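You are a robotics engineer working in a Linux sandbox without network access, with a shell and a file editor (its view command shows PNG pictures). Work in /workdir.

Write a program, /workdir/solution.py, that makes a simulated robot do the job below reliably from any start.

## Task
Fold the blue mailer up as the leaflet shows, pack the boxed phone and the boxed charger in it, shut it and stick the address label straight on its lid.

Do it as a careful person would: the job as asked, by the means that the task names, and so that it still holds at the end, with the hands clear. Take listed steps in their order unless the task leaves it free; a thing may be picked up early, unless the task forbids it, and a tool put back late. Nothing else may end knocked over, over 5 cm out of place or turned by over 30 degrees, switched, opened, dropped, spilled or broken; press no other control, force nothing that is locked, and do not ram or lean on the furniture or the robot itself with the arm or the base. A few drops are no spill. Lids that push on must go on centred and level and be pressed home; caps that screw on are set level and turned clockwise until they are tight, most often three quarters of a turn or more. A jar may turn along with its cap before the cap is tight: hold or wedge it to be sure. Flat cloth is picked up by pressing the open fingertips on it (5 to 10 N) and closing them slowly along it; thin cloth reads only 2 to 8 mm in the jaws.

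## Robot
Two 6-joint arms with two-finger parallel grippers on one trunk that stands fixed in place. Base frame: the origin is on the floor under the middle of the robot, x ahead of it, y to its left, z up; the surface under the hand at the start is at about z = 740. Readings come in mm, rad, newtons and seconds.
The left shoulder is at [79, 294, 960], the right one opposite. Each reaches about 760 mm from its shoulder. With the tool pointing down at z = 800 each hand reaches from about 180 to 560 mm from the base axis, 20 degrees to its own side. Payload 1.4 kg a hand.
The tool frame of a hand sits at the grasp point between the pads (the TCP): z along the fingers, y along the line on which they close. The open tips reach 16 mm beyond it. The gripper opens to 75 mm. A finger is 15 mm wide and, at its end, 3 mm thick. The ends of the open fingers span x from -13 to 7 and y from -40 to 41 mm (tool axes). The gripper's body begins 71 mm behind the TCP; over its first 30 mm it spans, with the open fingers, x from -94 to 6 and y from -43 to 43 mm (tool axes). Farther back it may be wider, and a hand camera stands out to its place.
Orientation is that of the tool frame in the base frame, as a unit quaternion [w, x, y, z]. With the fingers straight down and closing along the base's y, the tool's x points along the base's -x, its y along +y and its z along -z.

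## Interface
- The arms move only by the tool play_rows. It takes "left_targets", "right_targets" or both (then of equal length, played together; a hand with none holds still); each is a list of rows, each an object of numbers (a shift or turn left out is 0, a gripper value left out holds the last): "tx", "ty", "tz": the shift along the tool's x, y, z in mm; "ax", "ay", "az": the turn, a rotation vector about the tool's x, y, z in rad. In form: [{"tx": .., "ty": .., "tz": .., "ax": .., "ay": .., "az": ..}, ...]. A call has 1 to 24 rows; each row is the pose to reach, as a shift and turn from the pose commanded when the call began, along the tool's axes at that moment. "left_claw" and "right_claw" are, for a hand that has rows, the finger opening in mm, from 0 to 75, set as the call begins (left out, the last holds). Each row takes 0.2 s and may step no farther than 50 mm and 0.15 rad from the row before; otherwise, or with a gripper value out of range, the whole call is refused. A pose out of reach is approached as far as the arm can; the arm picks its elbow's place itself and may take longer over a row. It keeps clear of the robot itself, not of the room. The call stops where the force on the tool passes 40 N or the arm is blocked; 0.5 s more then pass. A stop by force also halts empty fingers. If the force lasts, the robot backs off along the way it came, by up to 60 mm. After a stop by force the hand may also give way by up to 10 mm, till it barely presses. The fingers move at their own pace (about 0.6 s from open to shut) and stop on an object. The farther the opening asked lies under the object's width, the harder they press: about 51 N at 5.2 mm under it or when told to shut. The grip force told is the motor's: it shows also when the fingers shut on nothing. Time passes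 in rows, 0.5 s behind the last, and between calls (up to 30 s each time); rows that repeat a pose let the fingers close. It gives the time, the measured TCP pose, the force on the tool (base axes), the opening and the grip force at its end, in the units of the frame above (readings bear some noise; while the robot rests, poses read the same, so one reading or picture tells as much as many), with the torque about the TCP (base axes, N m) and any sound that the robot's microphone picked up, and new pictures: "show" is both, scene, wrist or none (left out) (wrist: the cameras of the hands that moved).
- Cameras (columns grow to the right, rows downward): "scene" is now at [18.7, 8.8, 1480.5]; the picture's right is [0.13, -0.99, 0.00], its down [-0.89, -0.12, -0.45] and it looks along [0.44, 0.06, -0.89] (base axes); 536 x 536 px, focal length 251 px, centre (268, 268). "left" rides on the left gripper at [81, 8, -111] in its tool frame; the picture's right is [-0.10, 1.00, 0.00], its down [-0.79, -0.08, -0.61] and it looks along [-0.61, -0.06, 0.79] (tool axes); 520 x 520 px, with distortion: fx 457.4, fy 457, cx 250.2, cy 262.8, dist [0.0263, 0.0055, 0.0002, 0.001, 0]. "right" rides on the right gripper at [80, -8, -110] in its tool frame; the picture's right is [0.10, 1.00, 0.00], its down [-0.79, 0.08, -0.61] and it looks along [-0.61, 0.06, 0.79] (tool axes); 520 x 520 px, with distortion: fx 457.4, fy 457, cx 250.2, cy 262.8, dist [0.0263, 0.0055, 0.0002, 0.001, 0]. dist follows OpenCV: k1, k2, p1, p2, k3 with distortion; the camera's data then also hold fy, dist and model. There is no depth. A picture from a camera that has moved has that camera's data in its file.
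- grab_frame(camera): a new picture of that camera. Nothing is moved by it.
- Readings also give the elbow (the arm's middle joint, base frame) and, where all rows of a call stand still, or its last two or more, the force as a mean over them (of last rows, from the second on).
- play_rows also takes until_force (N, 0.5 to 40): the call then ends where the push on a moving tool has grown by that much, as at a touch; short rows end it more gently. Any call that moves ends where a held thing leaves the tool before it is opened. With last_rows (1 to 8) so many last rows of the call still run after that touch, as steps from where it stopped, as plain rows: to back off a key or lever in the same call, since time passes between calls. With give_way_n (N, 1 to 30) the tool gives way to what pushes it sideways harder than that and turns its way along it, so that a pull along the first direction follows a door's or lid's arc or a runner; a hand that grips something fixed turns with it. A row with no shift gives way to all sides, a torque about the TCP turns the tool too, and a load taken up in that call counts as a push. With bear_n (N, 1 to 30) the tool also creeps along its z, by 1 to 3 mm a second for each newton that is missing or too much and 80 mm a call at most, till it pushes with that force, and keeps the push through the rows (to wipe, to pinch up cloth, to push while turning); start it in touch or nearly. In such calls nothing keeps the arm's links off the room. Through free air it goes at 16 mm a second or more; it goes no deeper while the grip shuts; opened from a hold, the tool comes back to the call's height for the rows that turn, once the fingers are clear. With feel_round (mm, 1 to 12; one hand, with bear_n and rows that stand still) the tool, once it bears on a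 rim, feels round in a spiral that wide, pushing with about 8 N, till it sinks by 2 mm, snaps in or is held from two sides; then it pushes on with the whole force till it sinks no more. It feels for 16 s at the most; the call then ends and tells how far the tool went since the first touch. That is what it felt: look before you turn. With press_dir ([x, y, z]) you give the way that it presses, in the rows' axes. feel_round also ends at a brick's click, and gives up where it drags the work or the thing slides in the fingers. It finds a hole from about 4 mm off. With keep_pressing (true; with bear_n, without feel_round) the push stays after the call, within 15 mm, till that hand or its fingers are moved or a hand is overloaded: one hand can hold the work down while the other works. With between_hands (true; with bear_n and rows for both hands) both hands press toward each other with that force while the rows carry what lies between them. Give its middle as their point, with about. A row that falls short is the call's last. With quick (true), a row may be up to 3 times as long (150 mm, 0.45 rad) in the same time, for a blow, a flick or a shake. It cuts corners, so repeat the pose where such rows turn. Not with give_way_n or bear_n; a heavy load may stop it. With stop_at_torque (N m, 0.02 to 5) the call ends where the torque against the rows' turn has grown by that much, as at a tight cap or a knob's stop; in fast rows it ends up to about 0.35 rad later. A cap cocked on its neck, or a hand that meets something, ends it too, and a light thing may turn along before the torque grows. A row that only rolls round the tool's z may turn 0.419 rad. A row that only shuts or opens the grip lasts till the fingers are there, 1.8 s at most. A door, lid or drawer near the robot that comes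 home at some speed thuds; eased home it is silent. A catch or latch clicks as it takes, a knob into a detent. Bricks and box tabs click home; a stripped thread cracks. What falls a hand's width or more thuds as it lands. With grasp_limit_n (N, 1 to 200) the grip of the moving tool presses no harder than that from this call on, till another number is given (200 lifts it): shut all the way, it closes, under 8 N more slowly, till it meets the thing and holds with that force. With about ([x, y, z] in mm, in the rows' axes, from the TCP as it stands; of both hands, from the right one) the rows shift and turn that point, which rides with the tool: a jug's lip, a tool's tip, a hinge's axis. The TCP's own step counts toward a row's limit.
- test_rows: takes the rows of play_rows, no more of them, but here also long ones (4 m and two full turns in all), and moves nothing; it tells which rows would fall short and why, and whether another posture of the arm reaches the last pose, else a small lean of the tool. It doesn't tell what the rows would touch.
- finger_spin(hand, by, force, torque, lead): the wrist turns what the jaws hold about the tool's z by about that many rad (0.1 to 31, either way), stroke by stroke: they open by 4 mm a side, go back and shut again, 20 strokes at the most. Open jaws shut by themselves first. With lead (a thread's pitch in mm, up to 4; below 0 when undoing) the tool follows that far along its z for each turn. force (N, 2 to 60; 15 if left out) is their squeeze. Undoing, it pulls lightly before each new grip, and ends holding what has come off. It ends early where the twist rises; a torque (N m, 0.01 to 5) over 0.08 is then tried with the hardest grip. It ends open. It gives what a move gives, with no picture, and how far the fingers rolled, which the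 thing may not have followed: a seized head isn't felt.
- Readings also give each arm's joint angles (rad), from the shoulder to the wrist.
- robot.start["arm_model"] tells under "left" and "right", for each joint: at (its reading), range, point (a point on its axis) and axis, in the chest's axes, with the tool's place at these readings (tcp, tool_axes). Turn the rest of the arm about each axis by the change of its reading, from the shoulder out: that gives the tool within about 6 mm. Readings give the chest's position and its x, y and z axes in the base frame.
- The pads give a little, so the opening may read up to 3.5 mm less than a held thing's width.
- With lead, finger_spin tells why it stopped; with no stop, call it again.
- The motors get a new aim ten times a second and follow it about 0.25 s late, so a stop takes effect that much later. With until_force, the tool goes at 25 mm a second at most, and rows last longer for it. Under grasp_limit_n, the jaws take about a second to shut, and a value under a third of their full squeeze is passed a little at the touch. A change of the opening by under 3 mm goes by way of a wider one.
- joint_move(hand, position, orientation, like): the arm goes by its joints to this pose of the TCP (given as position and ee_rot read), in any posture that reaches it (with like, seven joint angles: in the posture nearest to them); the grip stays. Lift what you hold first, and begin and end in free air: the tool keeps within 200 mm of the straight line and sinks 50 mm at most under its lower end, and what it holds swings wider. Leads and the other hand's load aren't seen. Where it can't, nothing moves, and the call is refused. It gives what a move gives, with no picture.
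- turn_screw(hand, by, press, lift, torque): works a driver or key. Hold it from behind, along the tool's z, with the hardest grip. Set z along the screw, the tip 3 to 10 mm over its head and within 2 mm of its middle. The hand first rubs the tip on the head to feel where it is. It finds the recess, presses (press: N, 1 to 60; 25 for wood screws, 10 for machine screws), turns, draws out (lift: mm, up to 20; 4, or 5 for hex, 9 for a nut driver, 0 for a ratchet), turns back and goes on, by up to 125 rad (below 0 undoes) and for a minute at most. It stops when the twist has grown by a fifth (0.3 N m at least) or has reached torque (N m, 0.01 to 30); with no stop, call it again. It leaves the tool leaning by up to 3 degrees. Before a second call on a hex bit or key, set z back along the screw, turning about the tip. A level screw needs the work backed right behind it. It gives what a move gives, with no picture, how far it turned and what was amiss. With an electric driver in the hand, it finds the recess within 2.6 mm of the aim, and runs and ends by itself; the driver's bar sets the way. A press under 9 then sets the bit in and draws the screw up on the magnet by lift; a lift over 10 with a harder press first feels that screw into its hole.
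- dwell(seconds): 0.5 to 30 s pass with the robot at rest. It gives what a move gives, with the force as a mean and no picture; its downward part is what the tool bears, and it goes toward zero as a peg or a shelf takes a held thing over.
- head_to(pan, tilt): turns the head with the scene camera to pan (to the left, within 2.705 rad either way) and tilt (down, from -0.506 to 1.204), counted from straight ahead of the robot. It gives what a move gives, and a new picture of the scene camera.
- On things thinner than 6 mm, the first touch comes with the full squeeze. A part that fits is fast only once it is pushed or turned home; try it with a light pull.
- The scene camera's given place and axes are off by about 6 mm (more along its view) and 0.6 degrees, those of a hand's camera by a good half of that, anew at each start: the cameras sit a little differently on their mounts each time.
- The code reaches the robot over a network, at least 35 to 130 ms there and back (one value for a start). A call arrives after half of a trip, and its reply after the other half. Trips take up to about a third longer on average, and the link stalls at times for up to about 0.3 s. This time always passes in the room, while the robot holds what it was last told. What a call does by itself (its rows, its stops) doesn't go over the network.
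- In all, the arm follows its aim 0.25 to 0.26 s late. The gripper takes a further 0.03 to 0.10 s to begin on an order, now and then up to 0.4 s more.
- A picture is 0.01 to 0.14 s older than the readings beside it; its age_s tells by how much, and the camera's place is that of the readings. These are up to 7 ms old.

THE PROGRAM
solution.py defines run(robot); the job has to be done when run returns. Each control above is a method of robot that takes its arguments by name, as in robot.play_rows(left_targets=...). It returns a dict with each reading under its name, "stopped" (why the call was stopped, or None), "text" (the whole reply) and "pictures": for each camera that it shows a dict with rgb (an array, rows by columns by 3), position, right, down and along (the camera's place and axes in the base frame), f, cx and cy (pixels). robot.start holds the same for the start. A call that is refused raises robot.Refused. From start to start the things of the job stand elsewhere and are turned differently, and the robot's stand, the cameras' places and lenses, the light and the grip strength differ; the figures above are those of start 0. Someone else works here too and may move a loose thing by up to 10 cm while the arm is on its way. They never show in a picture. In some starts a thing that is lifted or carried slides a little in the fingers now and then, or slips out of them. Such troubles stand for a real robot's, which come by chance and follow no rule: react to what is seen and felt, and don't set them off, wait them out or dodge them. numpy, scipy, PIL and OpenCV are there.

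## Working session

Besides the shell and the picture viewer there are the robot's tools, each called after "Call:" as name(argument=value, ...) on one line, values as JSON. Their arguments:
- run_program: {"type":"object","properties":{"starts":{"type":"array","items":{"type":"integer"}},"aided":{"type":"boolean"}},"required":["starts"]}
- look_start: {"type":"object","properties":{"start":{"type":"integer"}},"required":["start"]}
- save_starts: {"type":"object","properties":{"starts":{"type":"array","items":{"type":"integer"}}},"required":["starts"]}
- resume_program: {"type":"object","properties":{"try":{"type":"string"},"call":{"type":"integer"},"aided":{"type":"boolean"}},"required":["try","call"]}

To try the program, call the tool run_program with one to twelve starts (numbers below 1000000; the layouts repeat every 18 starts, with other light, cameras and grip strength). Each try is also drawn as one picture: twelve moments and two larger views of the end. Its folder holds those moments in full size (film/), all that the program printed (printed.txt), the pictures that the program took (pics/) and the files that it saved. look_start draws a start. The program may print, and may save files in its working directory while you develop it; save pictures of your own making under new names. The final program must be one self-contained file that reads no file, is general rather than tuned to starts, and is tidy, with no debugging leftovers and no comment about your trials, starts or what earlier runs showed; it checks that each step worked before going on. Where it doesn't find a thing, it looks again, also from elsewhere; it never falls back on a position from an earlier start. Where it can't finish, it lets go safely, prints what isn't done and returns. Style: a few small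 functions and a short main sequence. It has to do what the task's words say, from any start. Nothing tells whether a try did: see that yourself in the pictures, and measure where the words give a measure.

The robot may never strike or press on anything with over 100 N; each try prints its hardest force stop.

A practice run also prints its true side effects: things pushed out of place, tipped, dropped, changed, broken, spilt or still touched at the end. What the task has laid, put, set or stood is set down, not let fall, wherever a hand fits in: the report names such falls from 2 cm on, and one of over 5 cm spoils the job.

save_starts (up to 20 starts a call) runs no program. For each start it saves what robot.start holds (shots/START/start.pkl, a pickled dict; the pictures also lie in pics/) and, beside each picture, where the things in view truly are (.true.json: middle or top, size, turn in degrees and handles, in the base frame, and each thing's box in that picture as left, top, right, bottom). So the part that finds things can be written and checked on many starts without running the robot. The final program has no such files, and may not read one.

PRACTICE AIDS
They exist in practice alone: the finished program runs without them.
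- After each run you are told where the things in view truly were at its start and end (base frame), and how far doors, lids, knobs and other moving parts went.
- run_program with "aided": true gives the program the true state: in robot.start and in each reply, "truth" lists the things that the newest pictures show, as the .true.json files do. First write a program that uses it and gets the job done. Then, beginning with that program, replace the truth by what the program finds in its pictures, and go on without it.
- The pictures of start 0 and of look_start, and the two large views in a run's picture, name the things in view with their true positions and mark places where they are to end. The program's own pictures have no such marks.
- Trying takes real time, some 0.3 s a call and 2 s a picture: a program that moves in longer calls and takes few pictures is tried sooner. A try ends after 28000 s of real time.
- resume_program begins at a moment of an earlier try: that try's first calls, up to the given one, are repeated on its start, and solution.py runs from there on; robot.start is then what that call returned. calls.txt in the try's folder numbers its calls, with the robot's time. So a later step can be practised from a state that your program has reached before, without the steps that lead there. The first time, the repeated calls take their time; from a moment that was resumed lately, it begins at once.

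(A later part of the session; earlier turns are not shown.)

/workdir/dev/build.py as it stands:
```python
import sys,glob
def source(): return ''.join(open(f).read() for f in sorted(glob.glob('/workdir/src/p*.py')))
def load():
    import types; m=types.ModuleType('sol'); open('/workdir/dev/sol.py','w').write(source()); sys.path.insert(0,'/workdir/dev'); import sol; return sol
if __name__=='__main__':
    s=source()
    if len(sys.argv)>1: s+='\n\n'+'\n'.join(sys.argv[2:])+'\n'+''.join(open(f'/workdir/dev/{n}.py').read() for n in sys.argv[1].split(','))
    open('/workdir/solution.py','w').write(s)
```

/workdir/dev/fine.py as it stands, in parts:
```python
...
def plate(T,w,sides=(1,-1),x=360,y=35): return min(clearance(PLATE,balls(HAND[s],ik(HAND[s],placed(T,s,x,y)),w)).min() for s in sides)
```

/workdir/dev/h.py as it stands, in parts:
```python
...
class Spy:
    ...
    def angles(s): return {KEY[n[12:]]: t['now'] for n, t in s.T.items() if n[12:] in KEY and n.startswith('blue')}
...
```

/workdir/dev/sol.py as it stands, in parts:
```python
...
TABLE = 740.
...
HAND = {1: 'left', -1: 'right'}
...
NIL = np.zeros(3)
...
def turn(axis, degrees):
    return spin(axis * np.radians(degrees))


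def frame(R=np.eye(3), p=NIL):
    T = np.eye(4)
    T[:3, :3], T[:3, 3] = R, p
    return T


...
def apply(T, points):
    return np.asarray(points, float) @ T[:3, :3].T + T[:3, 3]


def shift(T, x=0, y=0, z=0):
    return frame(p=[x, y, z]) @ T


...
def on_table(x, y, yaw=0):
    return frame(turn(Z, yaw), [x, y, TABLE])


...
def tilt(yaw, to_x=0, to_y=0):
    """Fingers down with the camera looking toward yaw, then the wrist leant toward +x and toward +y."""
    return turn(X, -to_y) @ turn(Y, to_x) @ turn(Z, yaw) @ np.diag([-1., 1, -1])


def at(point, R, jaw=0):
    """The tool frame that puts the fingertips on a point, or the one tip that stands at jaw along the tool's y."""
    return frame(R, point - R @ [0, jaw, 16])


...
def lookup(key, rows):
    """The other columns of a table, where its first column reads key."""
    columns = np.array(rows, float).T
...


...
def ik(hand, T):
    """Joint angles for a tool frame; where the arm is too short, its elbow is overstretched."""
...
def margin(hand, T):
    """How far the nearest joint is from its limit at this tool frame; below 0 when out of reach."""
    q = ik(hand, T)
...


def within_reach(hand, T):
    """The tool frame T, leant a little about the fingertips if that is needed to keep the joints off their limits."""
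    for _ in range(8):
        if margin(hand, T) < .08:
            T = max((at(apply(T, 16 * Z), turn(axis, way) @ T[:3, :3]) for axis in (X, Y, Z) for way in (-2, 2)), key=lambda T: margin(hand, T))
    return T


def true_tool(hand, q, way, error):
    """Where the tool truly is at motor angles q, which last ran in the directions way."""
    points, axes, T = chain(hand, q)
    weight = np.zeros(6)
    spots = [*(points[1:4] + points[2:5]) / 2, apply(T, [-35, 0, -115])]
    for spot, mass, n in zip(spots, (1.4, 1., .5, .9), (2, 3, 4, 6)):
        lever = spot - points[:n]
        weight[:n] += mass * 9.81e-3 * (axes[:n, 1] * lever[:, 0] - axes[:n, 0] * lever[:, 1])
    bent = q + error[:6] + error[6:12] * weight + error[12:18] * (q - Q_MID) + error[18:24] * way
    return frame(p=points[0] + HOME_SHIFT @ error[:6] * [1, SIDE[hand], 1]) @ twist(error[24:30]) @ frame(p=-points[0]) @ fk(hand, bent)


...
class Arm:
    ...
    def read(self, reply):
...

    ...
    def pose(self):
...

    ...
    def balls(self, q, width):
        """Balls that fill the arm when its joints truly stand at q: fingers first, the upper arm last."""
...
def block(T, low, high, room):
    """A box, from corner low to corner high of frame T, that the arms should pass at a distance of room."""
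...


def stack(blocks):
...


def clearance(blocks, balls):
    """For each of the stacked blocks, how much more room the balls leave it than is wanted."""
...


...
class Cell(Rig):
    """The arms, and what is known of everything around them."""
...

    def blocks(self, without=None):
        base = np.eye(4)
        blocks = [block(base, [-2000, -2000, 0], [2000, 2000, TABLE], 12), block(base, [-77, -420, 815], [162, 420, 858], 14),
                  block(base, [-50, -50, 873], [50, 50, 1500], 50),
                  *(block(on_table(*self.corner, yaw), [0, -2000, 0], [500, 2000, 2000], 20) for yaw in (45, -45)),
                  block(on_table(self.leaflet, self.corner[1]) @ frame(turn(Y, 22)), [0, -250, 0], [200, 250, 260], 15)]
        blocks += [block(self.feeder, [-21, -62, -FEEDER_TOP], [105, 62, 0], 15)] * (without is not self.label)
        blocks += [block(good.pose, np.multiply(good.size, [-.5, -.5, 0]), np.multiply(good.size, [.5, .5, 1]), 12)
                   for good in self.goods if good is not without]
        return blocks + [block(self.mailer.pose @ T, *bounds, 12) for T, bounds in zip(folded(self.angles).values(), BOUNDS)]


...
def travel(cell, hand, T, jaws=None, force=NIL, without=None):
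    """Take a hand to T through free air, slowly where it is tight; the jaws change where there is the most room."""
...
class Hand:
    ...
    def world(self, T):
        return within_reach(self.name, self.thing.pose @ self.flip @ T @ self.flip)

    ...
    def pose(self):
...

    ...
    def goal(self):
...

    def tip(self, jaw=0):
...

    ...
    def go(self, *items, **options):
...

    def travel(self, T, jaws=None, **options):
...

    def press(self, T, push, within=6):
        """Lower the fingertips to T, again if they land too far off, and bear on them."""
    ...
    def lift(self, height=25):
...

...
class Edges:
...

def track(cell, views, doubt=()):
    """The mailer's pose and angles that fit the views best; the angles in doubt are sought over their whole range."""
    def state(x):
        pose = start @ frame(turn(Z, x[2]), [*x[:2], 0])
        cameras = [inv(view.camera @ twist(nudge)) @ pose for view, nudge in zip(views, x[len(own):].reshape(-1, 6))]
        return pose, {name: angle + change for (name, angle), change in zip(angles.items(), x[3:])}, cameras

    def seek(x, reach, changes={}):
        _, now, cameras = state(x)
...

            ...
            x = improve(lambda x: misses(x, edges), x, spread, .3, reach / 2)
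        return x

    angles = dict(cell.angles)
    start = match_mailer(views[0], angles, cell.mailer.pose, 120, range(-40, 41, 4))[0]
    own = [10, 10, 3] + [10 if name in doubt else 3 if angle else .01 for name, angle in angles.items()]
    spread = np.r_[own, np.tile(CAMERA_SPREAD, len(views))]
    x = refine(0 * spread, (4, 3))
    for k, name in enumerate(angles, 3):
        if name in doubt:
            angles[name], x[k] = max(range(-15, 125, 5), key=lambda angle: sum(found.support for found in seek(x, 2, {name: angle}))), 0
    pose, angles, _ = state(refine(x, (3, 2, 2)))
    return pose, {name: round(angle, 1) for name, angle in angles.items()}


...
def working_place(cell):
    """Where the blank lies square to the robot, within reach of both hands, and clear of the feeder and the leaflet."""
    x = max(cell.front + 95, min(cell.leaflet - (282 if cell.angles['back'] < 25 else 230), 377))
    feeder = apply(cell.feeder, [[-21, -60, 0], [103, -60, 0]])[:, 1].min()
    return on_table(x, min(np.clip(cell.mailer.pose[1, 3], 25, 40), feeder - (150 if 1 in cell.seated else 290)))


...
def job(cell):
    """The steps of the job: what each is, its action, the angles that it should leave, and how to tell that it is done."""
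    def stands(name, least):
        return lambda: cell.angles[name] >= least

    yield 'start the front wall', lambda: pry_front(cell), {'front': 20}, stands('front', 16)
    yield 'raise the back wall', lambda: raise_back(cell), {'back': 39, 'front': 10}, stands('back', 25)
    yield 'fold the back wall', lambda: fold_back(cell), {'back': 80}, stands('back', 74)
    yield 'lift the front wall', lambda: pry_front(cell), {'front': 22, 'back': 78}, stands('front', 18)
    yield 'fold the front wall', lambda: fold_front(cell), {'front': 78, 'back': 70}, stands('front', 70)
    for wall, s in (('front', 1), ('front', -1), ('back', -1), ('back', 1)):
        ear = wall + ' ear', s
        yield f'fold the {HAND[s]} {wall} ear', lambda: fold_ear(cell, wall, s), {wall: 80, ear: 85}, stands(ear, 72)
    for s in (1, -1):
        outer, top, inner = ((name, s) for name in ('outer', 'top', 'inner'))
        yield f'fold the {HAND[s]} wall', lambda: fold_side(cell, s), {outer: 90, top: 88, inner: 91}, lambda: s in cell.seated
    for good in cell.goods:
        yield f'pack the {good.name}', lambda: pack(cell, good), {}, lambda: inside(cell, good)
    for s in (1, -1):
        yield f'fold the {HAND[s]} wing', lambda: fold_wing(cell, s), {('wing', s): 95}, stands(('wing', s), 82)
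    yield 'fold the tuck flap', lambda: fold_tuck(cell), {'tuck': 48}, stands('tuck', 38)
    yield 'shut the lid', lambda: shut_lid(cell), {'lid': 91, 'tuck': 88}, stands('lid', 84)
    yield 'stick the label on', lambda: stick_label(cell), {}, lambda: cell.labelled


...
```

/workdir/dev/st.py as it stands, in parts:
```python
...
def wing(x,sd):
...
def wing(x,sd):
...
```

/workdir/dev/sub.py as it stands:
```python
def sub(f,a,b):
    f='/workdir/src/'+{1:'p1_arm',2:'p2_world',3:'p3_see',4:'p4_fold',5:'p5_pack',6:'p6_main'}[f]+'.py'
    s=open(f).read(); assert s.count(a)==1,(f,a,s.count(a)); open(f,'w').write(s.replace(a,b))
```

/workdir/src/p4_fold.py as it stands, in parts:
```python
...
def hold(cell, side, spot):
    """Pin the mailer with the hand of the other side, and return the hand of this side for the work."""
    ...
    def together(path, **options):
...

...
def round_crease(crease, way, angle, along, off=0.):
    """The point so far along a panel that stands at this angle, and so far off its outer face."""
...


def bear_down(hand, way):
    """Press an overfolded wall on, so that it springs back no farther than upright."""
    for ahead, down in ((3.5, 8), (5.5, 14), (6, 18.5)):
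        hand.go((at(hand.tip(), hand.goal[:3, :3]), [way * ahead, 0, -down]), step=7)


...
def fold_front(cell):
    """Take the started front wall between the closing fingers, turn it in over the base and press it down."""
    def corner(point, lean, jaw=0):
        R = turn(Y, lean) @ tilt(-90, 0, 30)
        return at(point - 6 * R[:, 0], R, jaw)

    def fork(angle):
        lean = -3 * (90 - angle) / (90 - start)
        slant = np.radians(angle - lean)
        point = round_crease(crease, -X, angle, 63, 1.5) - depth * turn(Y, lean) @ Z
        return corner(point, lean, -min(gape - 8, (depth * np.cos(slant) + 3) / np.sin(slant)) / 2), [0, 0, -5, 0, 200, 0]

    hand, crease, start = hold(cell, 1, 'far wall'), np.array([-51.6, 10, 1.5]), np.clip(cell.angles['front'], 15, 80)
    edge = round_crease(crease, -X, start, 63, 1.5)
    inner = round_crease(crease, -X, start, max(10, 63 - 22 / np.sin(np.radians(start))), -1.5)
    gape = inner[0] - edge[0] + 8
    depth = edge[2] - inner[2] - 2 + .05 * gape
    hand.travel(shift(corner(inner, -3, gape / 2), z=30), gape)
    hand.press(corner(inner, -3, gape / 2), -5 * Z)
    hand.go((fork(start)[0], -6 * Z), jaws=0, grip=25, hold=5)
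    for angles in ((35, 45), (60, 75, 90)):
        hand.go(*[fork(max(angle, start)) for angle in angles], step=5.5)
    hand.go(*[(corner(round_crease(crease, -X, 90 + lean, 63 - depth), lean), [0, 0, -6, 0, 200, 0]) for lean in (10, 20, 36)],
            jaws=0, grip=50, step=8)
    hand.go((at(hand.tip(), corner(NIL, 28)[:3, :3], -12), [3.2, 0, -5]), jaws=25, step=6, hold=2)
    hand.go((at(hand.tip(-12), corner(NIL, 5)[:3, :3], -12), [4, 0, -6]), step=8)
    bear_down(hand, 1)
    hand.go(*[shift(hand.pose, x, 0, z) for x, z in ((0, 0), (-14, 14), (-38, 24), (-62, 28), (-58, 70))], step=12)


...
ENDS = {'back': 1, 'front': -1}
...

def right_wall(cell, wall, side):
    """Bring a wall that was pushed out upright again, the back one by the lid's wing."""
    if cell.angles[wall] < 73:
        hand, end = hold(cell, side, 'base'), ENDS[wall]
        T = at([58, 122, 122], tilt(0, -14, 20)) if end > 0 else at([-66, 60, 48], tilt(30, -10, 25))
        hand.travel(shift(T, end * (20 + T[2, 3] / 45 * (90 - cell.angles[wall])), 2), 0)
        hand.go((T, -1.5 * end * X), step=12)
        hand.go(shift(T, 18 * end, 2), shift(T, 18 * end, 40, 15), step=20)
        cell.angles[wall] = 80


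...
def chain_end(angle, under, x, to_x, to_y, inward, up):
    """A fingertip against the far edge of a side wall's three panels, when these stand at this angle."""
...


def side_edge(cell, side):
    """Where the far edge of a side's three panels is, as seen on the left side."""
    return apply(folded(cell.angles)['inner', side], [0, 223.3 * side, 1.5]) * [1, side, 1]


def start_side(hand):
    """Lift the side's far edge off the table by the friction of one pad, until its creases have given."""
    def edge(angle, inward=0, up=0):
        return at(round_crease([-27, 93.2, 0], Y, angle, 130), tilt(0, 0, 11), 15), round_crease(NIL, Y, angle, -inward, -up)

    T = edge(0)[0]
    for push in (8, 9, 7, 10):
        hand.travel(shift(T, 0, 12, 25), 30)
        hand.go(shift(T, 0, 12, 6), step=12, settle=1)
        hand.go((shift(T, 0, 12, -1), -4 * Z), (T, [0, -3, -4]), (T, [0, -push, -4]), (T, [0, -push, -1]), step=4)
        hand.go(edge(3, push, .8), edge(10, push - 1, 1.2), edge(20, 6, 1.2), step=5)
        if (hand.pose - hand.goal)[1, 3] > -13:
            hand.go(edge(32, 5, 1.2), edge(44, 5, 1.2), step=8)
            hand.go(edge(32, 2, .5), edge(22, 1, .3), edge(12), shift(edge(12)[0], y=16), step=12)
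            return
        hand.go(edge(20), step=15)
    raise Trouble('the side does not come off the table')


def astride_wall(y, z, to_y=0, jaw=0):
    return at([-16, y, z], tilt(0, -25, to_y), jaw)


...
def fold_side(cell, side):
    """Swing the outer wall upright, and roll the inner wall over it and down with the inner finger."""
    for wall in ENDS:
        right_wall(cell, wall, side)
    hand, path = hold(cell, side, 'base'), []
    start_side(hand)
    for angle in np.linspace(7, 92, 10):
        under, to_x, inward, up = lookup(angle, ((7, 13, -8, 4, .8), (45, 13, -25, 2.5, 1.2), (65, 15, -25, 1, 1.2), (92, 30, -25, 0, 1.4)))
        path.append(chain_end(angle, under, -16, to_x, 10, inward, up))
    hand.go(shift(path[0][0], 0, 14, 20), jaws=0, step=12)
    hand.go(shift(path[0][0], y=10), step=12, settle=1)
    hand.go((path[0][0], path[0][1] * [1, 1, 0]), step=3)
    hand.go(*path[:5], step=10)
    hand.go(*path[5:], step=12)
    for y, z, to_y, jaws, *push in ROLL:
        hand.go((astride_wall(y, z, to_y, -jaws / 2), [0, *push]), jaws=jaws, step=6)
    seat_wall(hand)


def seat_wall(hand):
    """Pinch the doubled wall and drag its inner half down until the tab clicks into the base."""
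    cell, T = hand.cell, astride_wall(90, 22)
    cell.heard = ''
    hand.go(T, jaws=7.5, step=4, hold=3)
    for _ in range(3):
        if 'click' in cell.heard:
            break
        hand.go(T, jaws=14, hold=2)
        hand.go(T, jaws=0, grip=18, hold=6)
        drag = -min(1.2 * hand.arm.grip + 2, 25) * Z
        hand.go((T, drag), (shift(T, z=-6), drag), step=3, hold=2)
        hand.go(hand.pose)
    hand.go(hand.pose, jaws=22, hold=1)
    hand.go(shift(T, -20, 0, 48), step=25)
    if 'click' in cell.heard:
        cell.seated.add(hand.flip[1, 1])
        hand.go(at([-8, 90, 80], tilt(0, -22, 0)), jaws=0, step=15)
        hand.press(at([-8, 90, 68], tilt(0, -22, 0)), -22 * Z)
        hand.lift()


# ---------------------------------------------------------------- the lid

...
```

```bash
cd /workdir; cat > /tmp/e.py <<'EOF'
import sys; sys.path.insert(0,'/workdir/dev')
from sub import sub
sub(4,"""    for ahead, down in ((3.5, 8), (5.5, 14), (6, 18.5)):
        hand.go((at(hand.tip(), hand.goal[:3, :3]), [way * ahead, 0, -down]), step=7)""",
"""    for ahead, down, rows in ((3.5, 8, 0), (6, 14, 0), (7.5, 19, 0), (8, 23, 3)):
        hand.go((at(hand.tip(), hand.goal[:3, :3]), [way * ahead, 0, -down]), step=7, hold=rows)""")
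sub(4,"""    hand.go((at(hand.tip(-12), corner(NIL, 5)[:3, :3], -12), [4, 0, -6]), step=8)
""","""    hand.go((at(hand.tip(-12), corner(NIL, 5)[:3, :3], -12), [3.5, 0, -4]), step=8)
    hand.go((corner(round_crease(crease + 15 * Y, -X, 130, 52, 1.5), 5, -14), [3, 0, -2.5]), step=6)
""")
sub(4,'''def right_wall(cell, wall, side):
    """Bring a wall that was pushed out upright again, the back one by the lid's wing."""
    if cell.angles[wall] < 73:
        hand, end = hold(cell, side, 'base'), ENDS[wall]
        T = at([58, 122, 122], tilt(0, -14, 20)) if end > 0 else at([-66, 60, 48], tilt(30, -10, 25))''',
'''def right_wall(cell, wall, side, least=73):
    """Bring a wall that was pushed out upright again, the back one by the lid's wing."""
    if cell.angles[wall] < least:
        hand, end = hold(cell, side, 'base'), ENDS[wall]
        T = at([54, 122, 122], tilt(0, -14, 20)) if end > 0 else at([-64, 60, 48], tilt(30, -10, 25))''')
sub(4,"        cell.angles[wall] = 80\n","        cell.angles[wall] = 83\n")
s=open('/workdir/src/p4_fold.py').read()
a=s.index('def side_edge'); b=s.index('def start_side')
s=s[:a]+s[b:]
a=s.index('def astride_wall'); b=s.index('# ---------------------------------------------------------------- the lid')
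s=s[:a]+'''def raise_side(hand):
    """Reach under the far edge of a started side and swing it upright."""
    path = []
    for angle in np.linspace(7, 92, 10):
        under, to_x, inward, up = lookup(angle, ((7, 13, -8, 4, .8), (45, 13, -25, 2.5, 1.2), (65, 15, -25, 1, 1.2), (92, 26, -25, 0, 1.2)))
        path.append(chain_end(angle, under, -16, to_x, 10, inward, up))
    hand.travel(shift(path[0][0], 0, 14, 20), 0)
    hand.go(shift(path[0][0], y=10), step=12, settle=1)
    hand.go((path[0][0], path[0][1] * [1, 1, 0]), step=3)
    hand.go(*path[:5], step=10)
    hand.go(*path[5:], step=12)


# Rolling the inner wall over: where the inner fingertip goes, the hand's lean, and the push to the left and up.
ROLL = ((70, 100, 15, -1.5, -.7), (58, 88, 15, -1.5, -1.5), (51, 70, 15, -1, -2.3), (50, 50, 10, 0, -2.3), (52, 32, 5, .5, -2))
ROLL_AGAIN = ((172, 70, 15, 0, 0), (136, 68, 15, -1, -.5), (104, 80, 15, -1.5, -1), (69, 76, 15, -1.5, -1.5), *ROLL[2:])


def fold_side(cell, side):
    """Swing the outer wall upright, and roll the inner wall over it and down with the inner finger."""
    def rolling(rows):
        return [(at([-16, y, z], tilt(0, -25, to_y), -30), [0, *push]) for y, z, to_y, *push in rows]

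    for wall in ENDS:
        right_wall(cell, wall, side, 73 if cell.seated else 90)
    hand = hold(cell, side, 'base')
    if cell.angles['top', side] + cell.angles['inner', side] > 50:
        path = rolling(ROLL_AGAIN)
        hand.travel(path[0][0], 60)
    else:
        if cell.angles['outer', side] + cell.angles['inner', side] / 2 < 14:
            start_side(hand)
        raise_side(hand)
        path = rolling(ROLL)
        hand.go(path[0], jaws=60, step=8, hold=2)
    hand.go(*path[1:-2], step=8)
    hand.go(*path[-2:], step=8)
    hand.go(at([-18, 84, 30], tilt(0, -23)), jaws=24, step=4, hold=1)
    seat_wall(hand)


def seat_wall(hand):
    """Pinch the doubled wall and drag its inner half down until the tab clicks into the base."""
    cell, T = hand.cell, at([-24, 90, 30], tilt(0, -17))
    cell.heard = ''
    hand.go(T, step=4)
    hand.go(T, jaws=7.5, hold=3)
    for grip in (18, 15, 21):
        if 'click' in cell.heard:
            break
        hand.go(T, jaws=14, hold=2)
        hand.go(T, jaws=0, grip=grip, hold=6)
        drag = -min(1.2 * hand.arm.grip + 2, 25) * Z
        hand.go((T, drag), (shift(T, z=-6), drag), step=3, hold=2)
        hand.go(hand.pose)
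    hand.go(hand.pose, jaws=22, hold=1)
    hand.go(shift(T, -12, 0, 48), step=25)
    if 'click' in cell.heard:
        cell.seated.add(hand.flip[1, 1])
        hand.go(at([-14, 90, 80], tilt(0, -20)), jaws=0, step=15)
        hand.press(at([-14, 90, 68], tilt(0, -20)), -22 * Z)
        hand.lift()


'''+s[b:]
open('/workdir/src/p4_fold.py','w').write(s)
sub(3,'''def track(cell, views, doubt=()):''','''def guesses(cell, name):
    """The angles to try for a panel in doubt; the three of a side wall go together."""
    if name[0] != 'outer':
        return [{name: angle} for angle in range(-15, 125, 5)]
    loose = product(range(0, 91, 6), ((0, 0), (0, 20), (0, 40), (20, 45), (40, 55), (45, 75)))
    return [{name: outer, ('top', name[1]): top, ('inner', name[1]): inner}
            for outer, (top, inner) in ([(90, (87, 92))] if name[1] in cell.seated else loose)]


def track(cell, views, doubt=()):''')
sub(3,'''    for k, name in enumerate(angles, 3):
        if name in doubt:
            angles[name], x[k] = max(range(-15, 125, 5), key=lambda angle: sum(found.support for found in seek(x, 2, {name: angle}))), 0
''','''    for name in sorted(doubt, key=list(angles).index):
        best = max(guesses(cell, name), key=lambda guess: sum(found.support for found in seek(x, 2, guess)))
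        angles.update(best)
        x[[3 + list(angles).index(name) for name in best]] = 0
''')
sub(6,'''        outer, top, inner = ((name, s) for name in ('outer', 'top', 'inner'))
        yield f'fold the {HAND[s]} wall', lambda: fold_side(cell, s), {outer: 90, top: 88, inner: 91}, lambda: s in cell.seated''',
'''        yield f'fold the {HAND[s]} wall', lambda: fold_side(cell, s), {('outer', s): 90}, lambda: s in cell.seated''')
sub(4,'''        cell.seated.add(hand.flip[1, 1])
''','''        cell.seated.add(side)
''')
sub(4,'''    seat_wall(hand)

''','''    cell.angles.update({('outer', side): 90, ('top', side): 87, ('inner', side): 92})
    seat_wall(hand, side)

''')
sub(4,'def seat_wall(hand):','def seat_wall(hand, side):')
EOF
python3 /tmp/e.py; cat dev/dry.py | head -70; nproc
```

```text
"""offline dry run of the opening with a perfect robot (no pictures but the start's)"""
import os,glob,build,pickle,json,time,sys; S=build.load(); from sol import *
np.set_printoptions(precision=1,suppress=True,linewidth=200)
class Fake:
    class Refused(Exception): pass
    def __init__(s,k):
        s.start=pickle.load(open(f'/workdir/shots/{k}/start.pkl','rb')); s.k=k; s.T={h:read_tool(s.start,h) for h in SIDE}; s.w=dict.fromkeys(SIDE,75); s.n=s.rows=0
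    def reply(s):
        r=dict(text='heard: click',stopped=None); s.n+=1
        for h in SIDE:
            a=s.cell.arms[h]; T=fk(h,a.goal_q) if s.soft else s.T[h]
            r.update({h+'_position':T[:3,3],h+'_ee_rot':np.roll(Rotation.from_matrix(T[:3,:3]).as_quat(),1),h+'_width':s.w[h],h+'_finger_force':18})
        return r
    def joint_move(s,hand,position,orientation):
        s.T[hand]=frame(Rotation.from_quat(np.roll(orientation,-1)).as_matrix(),position); s.soft=False; return s.reply()
    def play_rows(s,**kw):
        s.soft=True
        for h in SIDE:
            s.w[h]=kw.get(h+'_claw',s.w[h]); s.rows+=len(kw.get(h+'_targets',[]))
        return s.reply()
    def grab_frame(s,camera):
        for f in sorted(glob.glob(f'/workdir/runs/*_start{s.k}/cal.pkl')): return dict(pictures=dict(scene=pickle.load(open(f,'rb'))['views'][0]['picture']))
        try: return pickle.load(open(f'/workdir/runs/076_start{s.k}/survey.pkl','rb'))
        except OSError: return s.start
import traceback
NAMES=['table','plate','pole','wallL','wallR','leaflet','feeder','phone','charger']+list(PANELS)+['other','otherbody']
_move=Rig.move; BAD={}
def move(cell,paths,**kw):
    for h,p in paths.items(): check(cell,h,p,**kw)
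    _move(cell,paths,**kw)
def check(cell,hand,path,**kw):
    fr=[f for f in traceback.extract_stack() if f.name not in('move','check','together','go','<lambda>','<module>')]; trav=fr[-1].name=='travel'
    who=[f for f in fr if f.name not in('travel','press','lift','follow','approach')][-1]; key=f'{who.name}:{who.lineno} {hand[0]}'+(' T' if trav else '')
    sp=Space(cell,hand,kw.get('jaws') or cell.arms[hand].width)
    for T,_ in path:
        m=margin(hand,T); r=sp.room(ik(hand,T)); b=BAD.setdefault(key,{})
        if m<.05: b['reach']=min(b.get('reach',9),round(m,2))
        for n,v,lim in zip(NAMES,r,[-18,-8,-10,-8,-8,-8,-8]+[-9 if trav else -99]*19+[-15,-25]):
            if v<lim: b[n]=min(b.get(n,9),round(v))
Rig.move=move
def look(cell,doubt=()):
    free=[hand for hand in SIDE if not cell.held or hand!=cell.held[0]]
    for hand in sorted(free,key=lambda hand:cell.arms[hand].goal[2,3]): stand_by(cell,hand)
S.look=look; S.calibrate=lambda c,v:None; S.approach=lambda h,T,j:h.travel(T,j); S.find_closely=lambda *a:0
mv=Rig.play
class V:
    def __init__(s,*a): pass
for k in map(int,sys.argv[1:]):
    r=Fake(k); c=r.cell=Cell(r); t=time.time(); BAD.clear(); S.View=View
    scene=survey(c); print('start',k,c.mailer.pose[:2,3],round(heading(c.mailer.pose)),'->',c.place[:2,3]); S.View=V
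    try:
        learn_arms(c,scene); line_up(c); print('prepared',r.n,r.rows,f'{time.time()-t:.0f}s')
        for what,action,aims,done in __import__('itertools').islice(job(c),int(os.environ.get('N',99))):
            line_up(c)
            if what.startswith('pack'): 
                def play(cell,a,**o):
                    if o.get('right_claw')==0 and o.get('grasp_limit_n')==28: o['right_claw']=GOODS[what.split()[-1]][1]
                    mv(cell,a,**o)
                Rig.play=play; action(); Rig.play=mv
            else:
                action()
                c.angles.update(aims); look(c)
    except Trouble as e: print('TROUBLE',e,traceback.format_exc().splitlines()[-8:-3:2])
    print('calls',r.n,'rows',r.rows,f'{time.time()-t:.0f}s')
    for key,b in BAD.items():
        b={k:v for k,v in b.items() if k in NAMES[1:9]+['reach'] or v<-30}
        if b: print('  ',key,' '.join(f'{k}:{v}' for k,v in b.items()))
2
```

```bash
cd /workdir/dev; (timeout 550 python3 dry.py 0 1 3 2>&1 | cut -c1-150 > /tmp/d1.txt &  timeout 550 python3 dry.py 5 6 13 2>&1 | cut -c1-150 > /tmp/d2.txt; wait); cat /tmp/d1.txt /tmp/d2.txt; grep -h "===" ../runs/083_start10/log.txt | cut -c1-90
```

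```text
Traceback (most recent call last):
  File "/workdir/dev/dry.py", line 3, in <module>
    np.set_printoptions(precision=1,suppress=True,linewidth=200)
    ^^
NameError: name 'np' is not defined
start 5 [406.5 110.7] -30 -> [377.  40.]
prepared 53 669 10s
calls 463 rows 3914 46s
   fold_ear:1103 r T wallR:-56
   fold_ear:1104 r wallR:-29
   fold_ear:1105 r wallR:-31
   raise_side:1160 r T phone:-11
   fold_wing:1230 r T wallR:-31
   take_label:1440 l feeder:-10
start 6 [360.  68.] 33 -> [343.  40.]
prepared 52 615 9s
calls 470 rows 3825 43s
   fold_ear:1103 r T phone:-13 wallR:-55
   fold_ear:1104 r wallR:-29
   fold_ear:1105 r wallR:-30
   fold_wing:1230 r T wallR:-31
   take_label:1440 l feeder:-10
start 13 [403.2  84.1] -10 -> [377.  40.]
prepared 61 662 11s
calls 465 rows 3821 51s
   fold_ear:1103 r T wallR:-8
   take_label:1440 l feeder:-10
=== 0 start the front wall (call 54, clock 118, real 108, cpu 18) M[416 26 18.0] 
=== 1 raise the back wall (call 133, clock 247, real 225, cpu 30) M[372 9 -1.0] F=21
=== 2 fold the back wall (call 158, clock 302, real 278, cpu 35) M[374 3 -3.3] F=18 B=38
=== 3 lift the front wall (call 173, clock 337, real 320, cpu 37) M[374 3 -3.4] F=18 lbe=-
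=== 4 fold the front wall (call 185, clock 360, real 345, cpu 39) M[374 3 -3.9] F=25 lbe=-
=== 5 fold the left front ear (call 203, clock 394, real 382, cpu 41) M[374 3 -3.7] F=80 l
=== 6 fold the right front ear (call 228, clock 451, real 436, cpu 46) M[373 2 -3.6] lfe=8
=== 7 fold the right back ear (call 261, clock 522, real 495, cpu 51) M[373 2 -3.7] lfe=80
=== 8 fold the left back ear (call 279, clock 572, real 544, cpu 55) M[373 2 -3.4] lfe=80 
=== 9 start the left wall (call 303, clock 635, real 604, cpu 59) M[372 1 -3.4] lfe=80 rfe
=== stop start the left wall FAILED Trouble('start the left wall') M[371 -3 -3.7] lfe=80 r
```

```bash
cd /workdir/dev; ls -d ../runs/076_start* ../runs/*/cal.pkl | tr '\n' ' '; sed -i "s/print('start',k,c.mailer.pose\[:2,3\],round(heading(c.mailer.pose)),'->',c.place\[:2,3\])/print('start',k,c.mailer.pose[:2,3],round(heading(c.mailer.pose)),'->',c.place[:2,3],'corner',np.array(c.corner),'front',round(c.front),'leaflet',round(c.leaflet))/" dry.py; N=0 python3 dry.py 0 1 3 5 6 9 13 15| cut -c1-150
```

```text
../runs/076_start1 ../runs/076_start15 ../runs/076_start4 ../runs/076_start6 ../runs/076_start8 ../runs/076_start9 ../runs/077_start0/cal.pkl ../runs/077_start4/cal.pkl ../runs/077_start6/cal.pkl ../runs/078_start1/cal.pkl ../runs/078_start12/cal.pkl ../runs/078_start15/cal.pkl ../runs/078_start16/cal.pkl ../runs/078_start5/cal.pkl ../runs/078_start9/cal.pkl ../runs/080_start0/cal.pkl ../runs/080_start13/cal.pkl ../runs/080_start14/cal.pkl ../runs/080_start3/cal.pkl ../runs/082_start0/cal.pkl ../runs/082_start11/cal.pkl ../runs/082_start2/cal.pkl ../runs/083_start10/cal.pkl ../runs/083_start11/cal.pkl ../runs/083_start2/cal.pkl ../runs/083_start7/cal.pkl start 0 [376.3  24. ] 5 -> [377.  25.] corner [976.3  49. ] front 196 leaflet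 666
prepared 29 357 6s
calls 29 rows 357 6s
start 1 [476. 256.] -8 -> [377.  40.] corner [1053.5  218.5] front 276 leaflet 751
prepared 58 693 10s
calls 58 rows 693 10s
   slide_mailer:957 l T feeder:-10
start 3 [380.3  48. ] -6 -> [377.   -8.5] corner [985.3  68. ] front 210 leaflet 665
prepared 51 575 8s
calls 51 rows 575 8s
   slide_mailer:957 l T feeder:-21
   slide_mailer:959 l feeder:-9
start 5 [406.5 110.7] -30 -> [377.  40.] corner [996.5 180.7] front 221 leaflet 686
prepared 53 669 10s
calls 53 rows 669 10s
start 6 [360.  68.] 33 -> [343.  40.] corner [930. 113.] front 185 leaflet 625
prepared 52 615 8s
calls 52 rows 615 8s
start 9 [325.9  35.5] -30 -> [353.9 -24.2] corner [938.4  33. ] front 201 leaflet 636
prepared 61 666 12s
calls 61 rows 666 12s
   slide_mailer:957 l T feeder:-19
start 13 [403.2  84.1] -10 -> [377.  40.] corner [998.2 114.1] front 228 leaflet 693
prepared 61 662 11s
calls 61 rows 662 11s
start 15 [294.4  96.8] 37 -> [307.4  40. ] corner [899.4  76.8] front 189 leaflet 589
prepared 54 620 10s
calls 54 rows 620 10s
   slide_mailer:959 l feeder:-13
```

```bash
cd /workdir; cat > /tmp/e.py <<'EOF'
import sys; sys.path.insert(0,'/workdir/dev')
from sub import sub
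s=open('/workdir/src/p1_arm.py').read()
a=s.index('def within_reach'); b=s.index('def true_tool')
open('/workdir/src/p1_arm.py','w').write(s[:a]+s[b:])
sub(2,'''    def blocks(self, without=None):
        base = np.eye(4)
        blocks = [block(base, [-2000, -2000, 0], [2000, 2000, TABLE], 12), block(base, [-77, -420, 815], [162, 420, 858], 14),
                  block(base, [-50, -50, 873], [50, 50, 1500], 50),
                  *(block(on_table(*self.corner, yaw), [0, -2000, 0], [500, 2000, 2000], 20) for yaw in (45, -45)),
                  block(on_table(self.leaflet, self.corner[1]) @ frame(turn(Y, 22)), [0, -250, 0], [200, 250, 260], 15)]
''','''    def surroundings(self):
        """The robot's own plate and pole, the walls of the room, and the leaflet."""
        return [block(np.eye(4), [-77, -420, 815], [162, 420, 858], 14), block(np.eye(4), [-50, -50, 873], [50, 50, 1500], 50),
                *(block(on_table(*self.corner, yaw), [0, -2000, 0], [500, 2000, 2000], 20) for yaw in (45, -45)),
                block(on_table(self.leaflet, self.corner[1]) @ frame(turn(Y, 22)), [0, -250, 0], [200, 250, 260], 15)]

    def eased(self, hand, T):
        """The tool frame T, leant a little about the fingertips if that keeps the arm off its limits and its surroundings."""
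        def strain(T):
            room = clearance(blocks, arm.balls(ik(hand, T), 40))
            return max(8 - 100 * margin(hand, T), 0) + np.maximum(-10 - room, 0).sum() / 4

        arm, blocks = self.arms[hand], stack(self.surroundings())
        for _ in range(8):
            if strain(T) > 0:
                T = min((at(apply(T, 16 * Z), turn(axis, way) @ T[:3, :3]) for axis in (X, Y, Z) for way in (-2, 2)), key=strain)
        return T

    def blocks(self, without=None):
        blocks = [block(np.eye(4), [-2000, -2000, 0], [2000, 2000, TABLE], 12), *self.surroundings()]
''')
sub(2,"within_reach(self.name, self.thing","self.cell.eased(self.name, self.thing")
sub(6,'''    x = max(cell.front + 95, min(cell.leaflet - (282 if cell.angles['back'] < 25 else 230), 377))
    feeder = apply(cell.feeder, [[-21, -60, 0], [103, -60, 0]])[:, 1].min()
    return on_table(x, min(np.clip(cell.mailer.pose[1, 3], 25, 40), feeder - (150 if 1 in cell.seated else 290)))''',
'''    wall = cell.corner[0] - cell.corner[1] - 535
    x = max(cell.front + 95, min(cell.leaflet - (282 if cell.angles['back'] < 25 else 230), np.clip(wall + 75, 366, 377)))
    feeder = apply(cell.feeder, [[-21, -60, 0], [103, -60, 0]])[:, 1].min()
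    return on_table(x, min(np.clip(max(x - wall, min(cell.mailer.pose[1, 3], 40)), 25, 65), feeder - (150 if 1 in cell.seated else 290)))''')
sub(6,"and clear of the feeder and the leaflet","and clear of the feeder, the leaflet and the room's wall")
EOF
python3 /tmp/e.py; cd dev; python3 -c "import build; build.load()"; sed -i "s/^def load():/def load():\n    if open('\/workdir\/dev\/sol.py').read()==source(): sys.path.insert(0,'\/workdir\/dev'); import sol; return sol/" build.py; (timeout 550 python3 dry.py 0 1 3 2>&1 | cut -c1-150 > /tmp/d1.txt &  timeout 550 python3 dry.py 5 6 15 2>&1 | cut -c1-150 > /tmp/d2.txt; wait); cat /tmp/d1.txt /tmp/d2.txt
```

```text
start 0 [376.3  24. ] 5 -> [377.  25.] corner [976.3  49. ] front 196 leaflet 666
prepared 29 357 6s
calls 430 rows 3476 39s
   take_label:1446 l feeder:-12
   take_label:1449 l feeder:-8
start 1 [476. 256.] -8 -> [375.  65.] corner [1053.5  218.5] front 276 leaflet 751
prepared 61 691 8s
calls 463 rows 3817 49s
   slide_mailer:963 l T feeder:-10
   fold_ear:1109 l T reach:0.04
   fold_ear:1109 r T wallR:-9
   take_label:1446 l feeder:-10
start 3 [380.3  48. ] -6 -> [377.   -8.5] corner [985.3  68. ] front 210 leaflet 665
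prepared 51 575 11s
calls 449 rows 3670 57s
   slide_mailer:963 l T feeder:-21
   slide_mailer:963 r T phone:-10
   slide_mailer:965 l feeder:-9
   slide_mailer:970 l feeder:-10
   fold_ear:1109 r T wallR:-9
   take_label:1446 l feeder:-10
start 5 [406.5 110.7] -30 -> [366.  65.] corner [996.5 180.7] front 221 leaflet 686
prepared 55 663 8s
calls 462 rows 3871 43s
   fold_ear:1109 l T reach:0.05
   fold_ear:1109 r T wallR:-9
   raise_side:1166 r T phone:-11
   take_label:1446 l feeder:-10
start 6 [360.  68.] 33 -> [343.   58.7] corner [930. 113.] front 185 leaflet 625
prepared 43 539 7s
calls 457 rows 3716 51s
   slide_mailer:963 l T feeder:-14
   slide_mailer:963 r T charger:-16
   slide_mailer:965 l feeder:-8
   fold_ear:1109 r T wallR:-9
   start_side:1150 l feeder:-11
   take_label:1446 l feeder:-10
start 15 [294.4  96.8] 37 -> [307.4  40. ] corner [899.4  76.8] front 189 leaflet 589
prepared 54 620 11s
calls 472 rows 3841 62s
   slide_mailer:963 l T feeder:-21
   slide_mailer:965 l feeder:-13
   pry_front:999 l T plate:-11
   pry_front:1000 l plate:-11
   pry_front:1001 l plate:-10
   pry_front:1002 l plate:-9
   raise_back:1032 r T plate:-8
   raise_back:1033 r plate:-8
   raise_back:1034 r plate:-8
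   fold_back:1083 l T wallL:-9
   fold_back:1084 l leaflet:-10
   pack:1387 r plate:-9
   pack:1388 r plate:-9
   take_label:1446 l feeder:-15
   take_label:1447 l feeder:-10
   take_label:1449 l feeder:-9
```

```bash
cd /workdir
python3 dev/build.py h "TRUTH=0" "TRIES=3"
```

```text
(no output)
```

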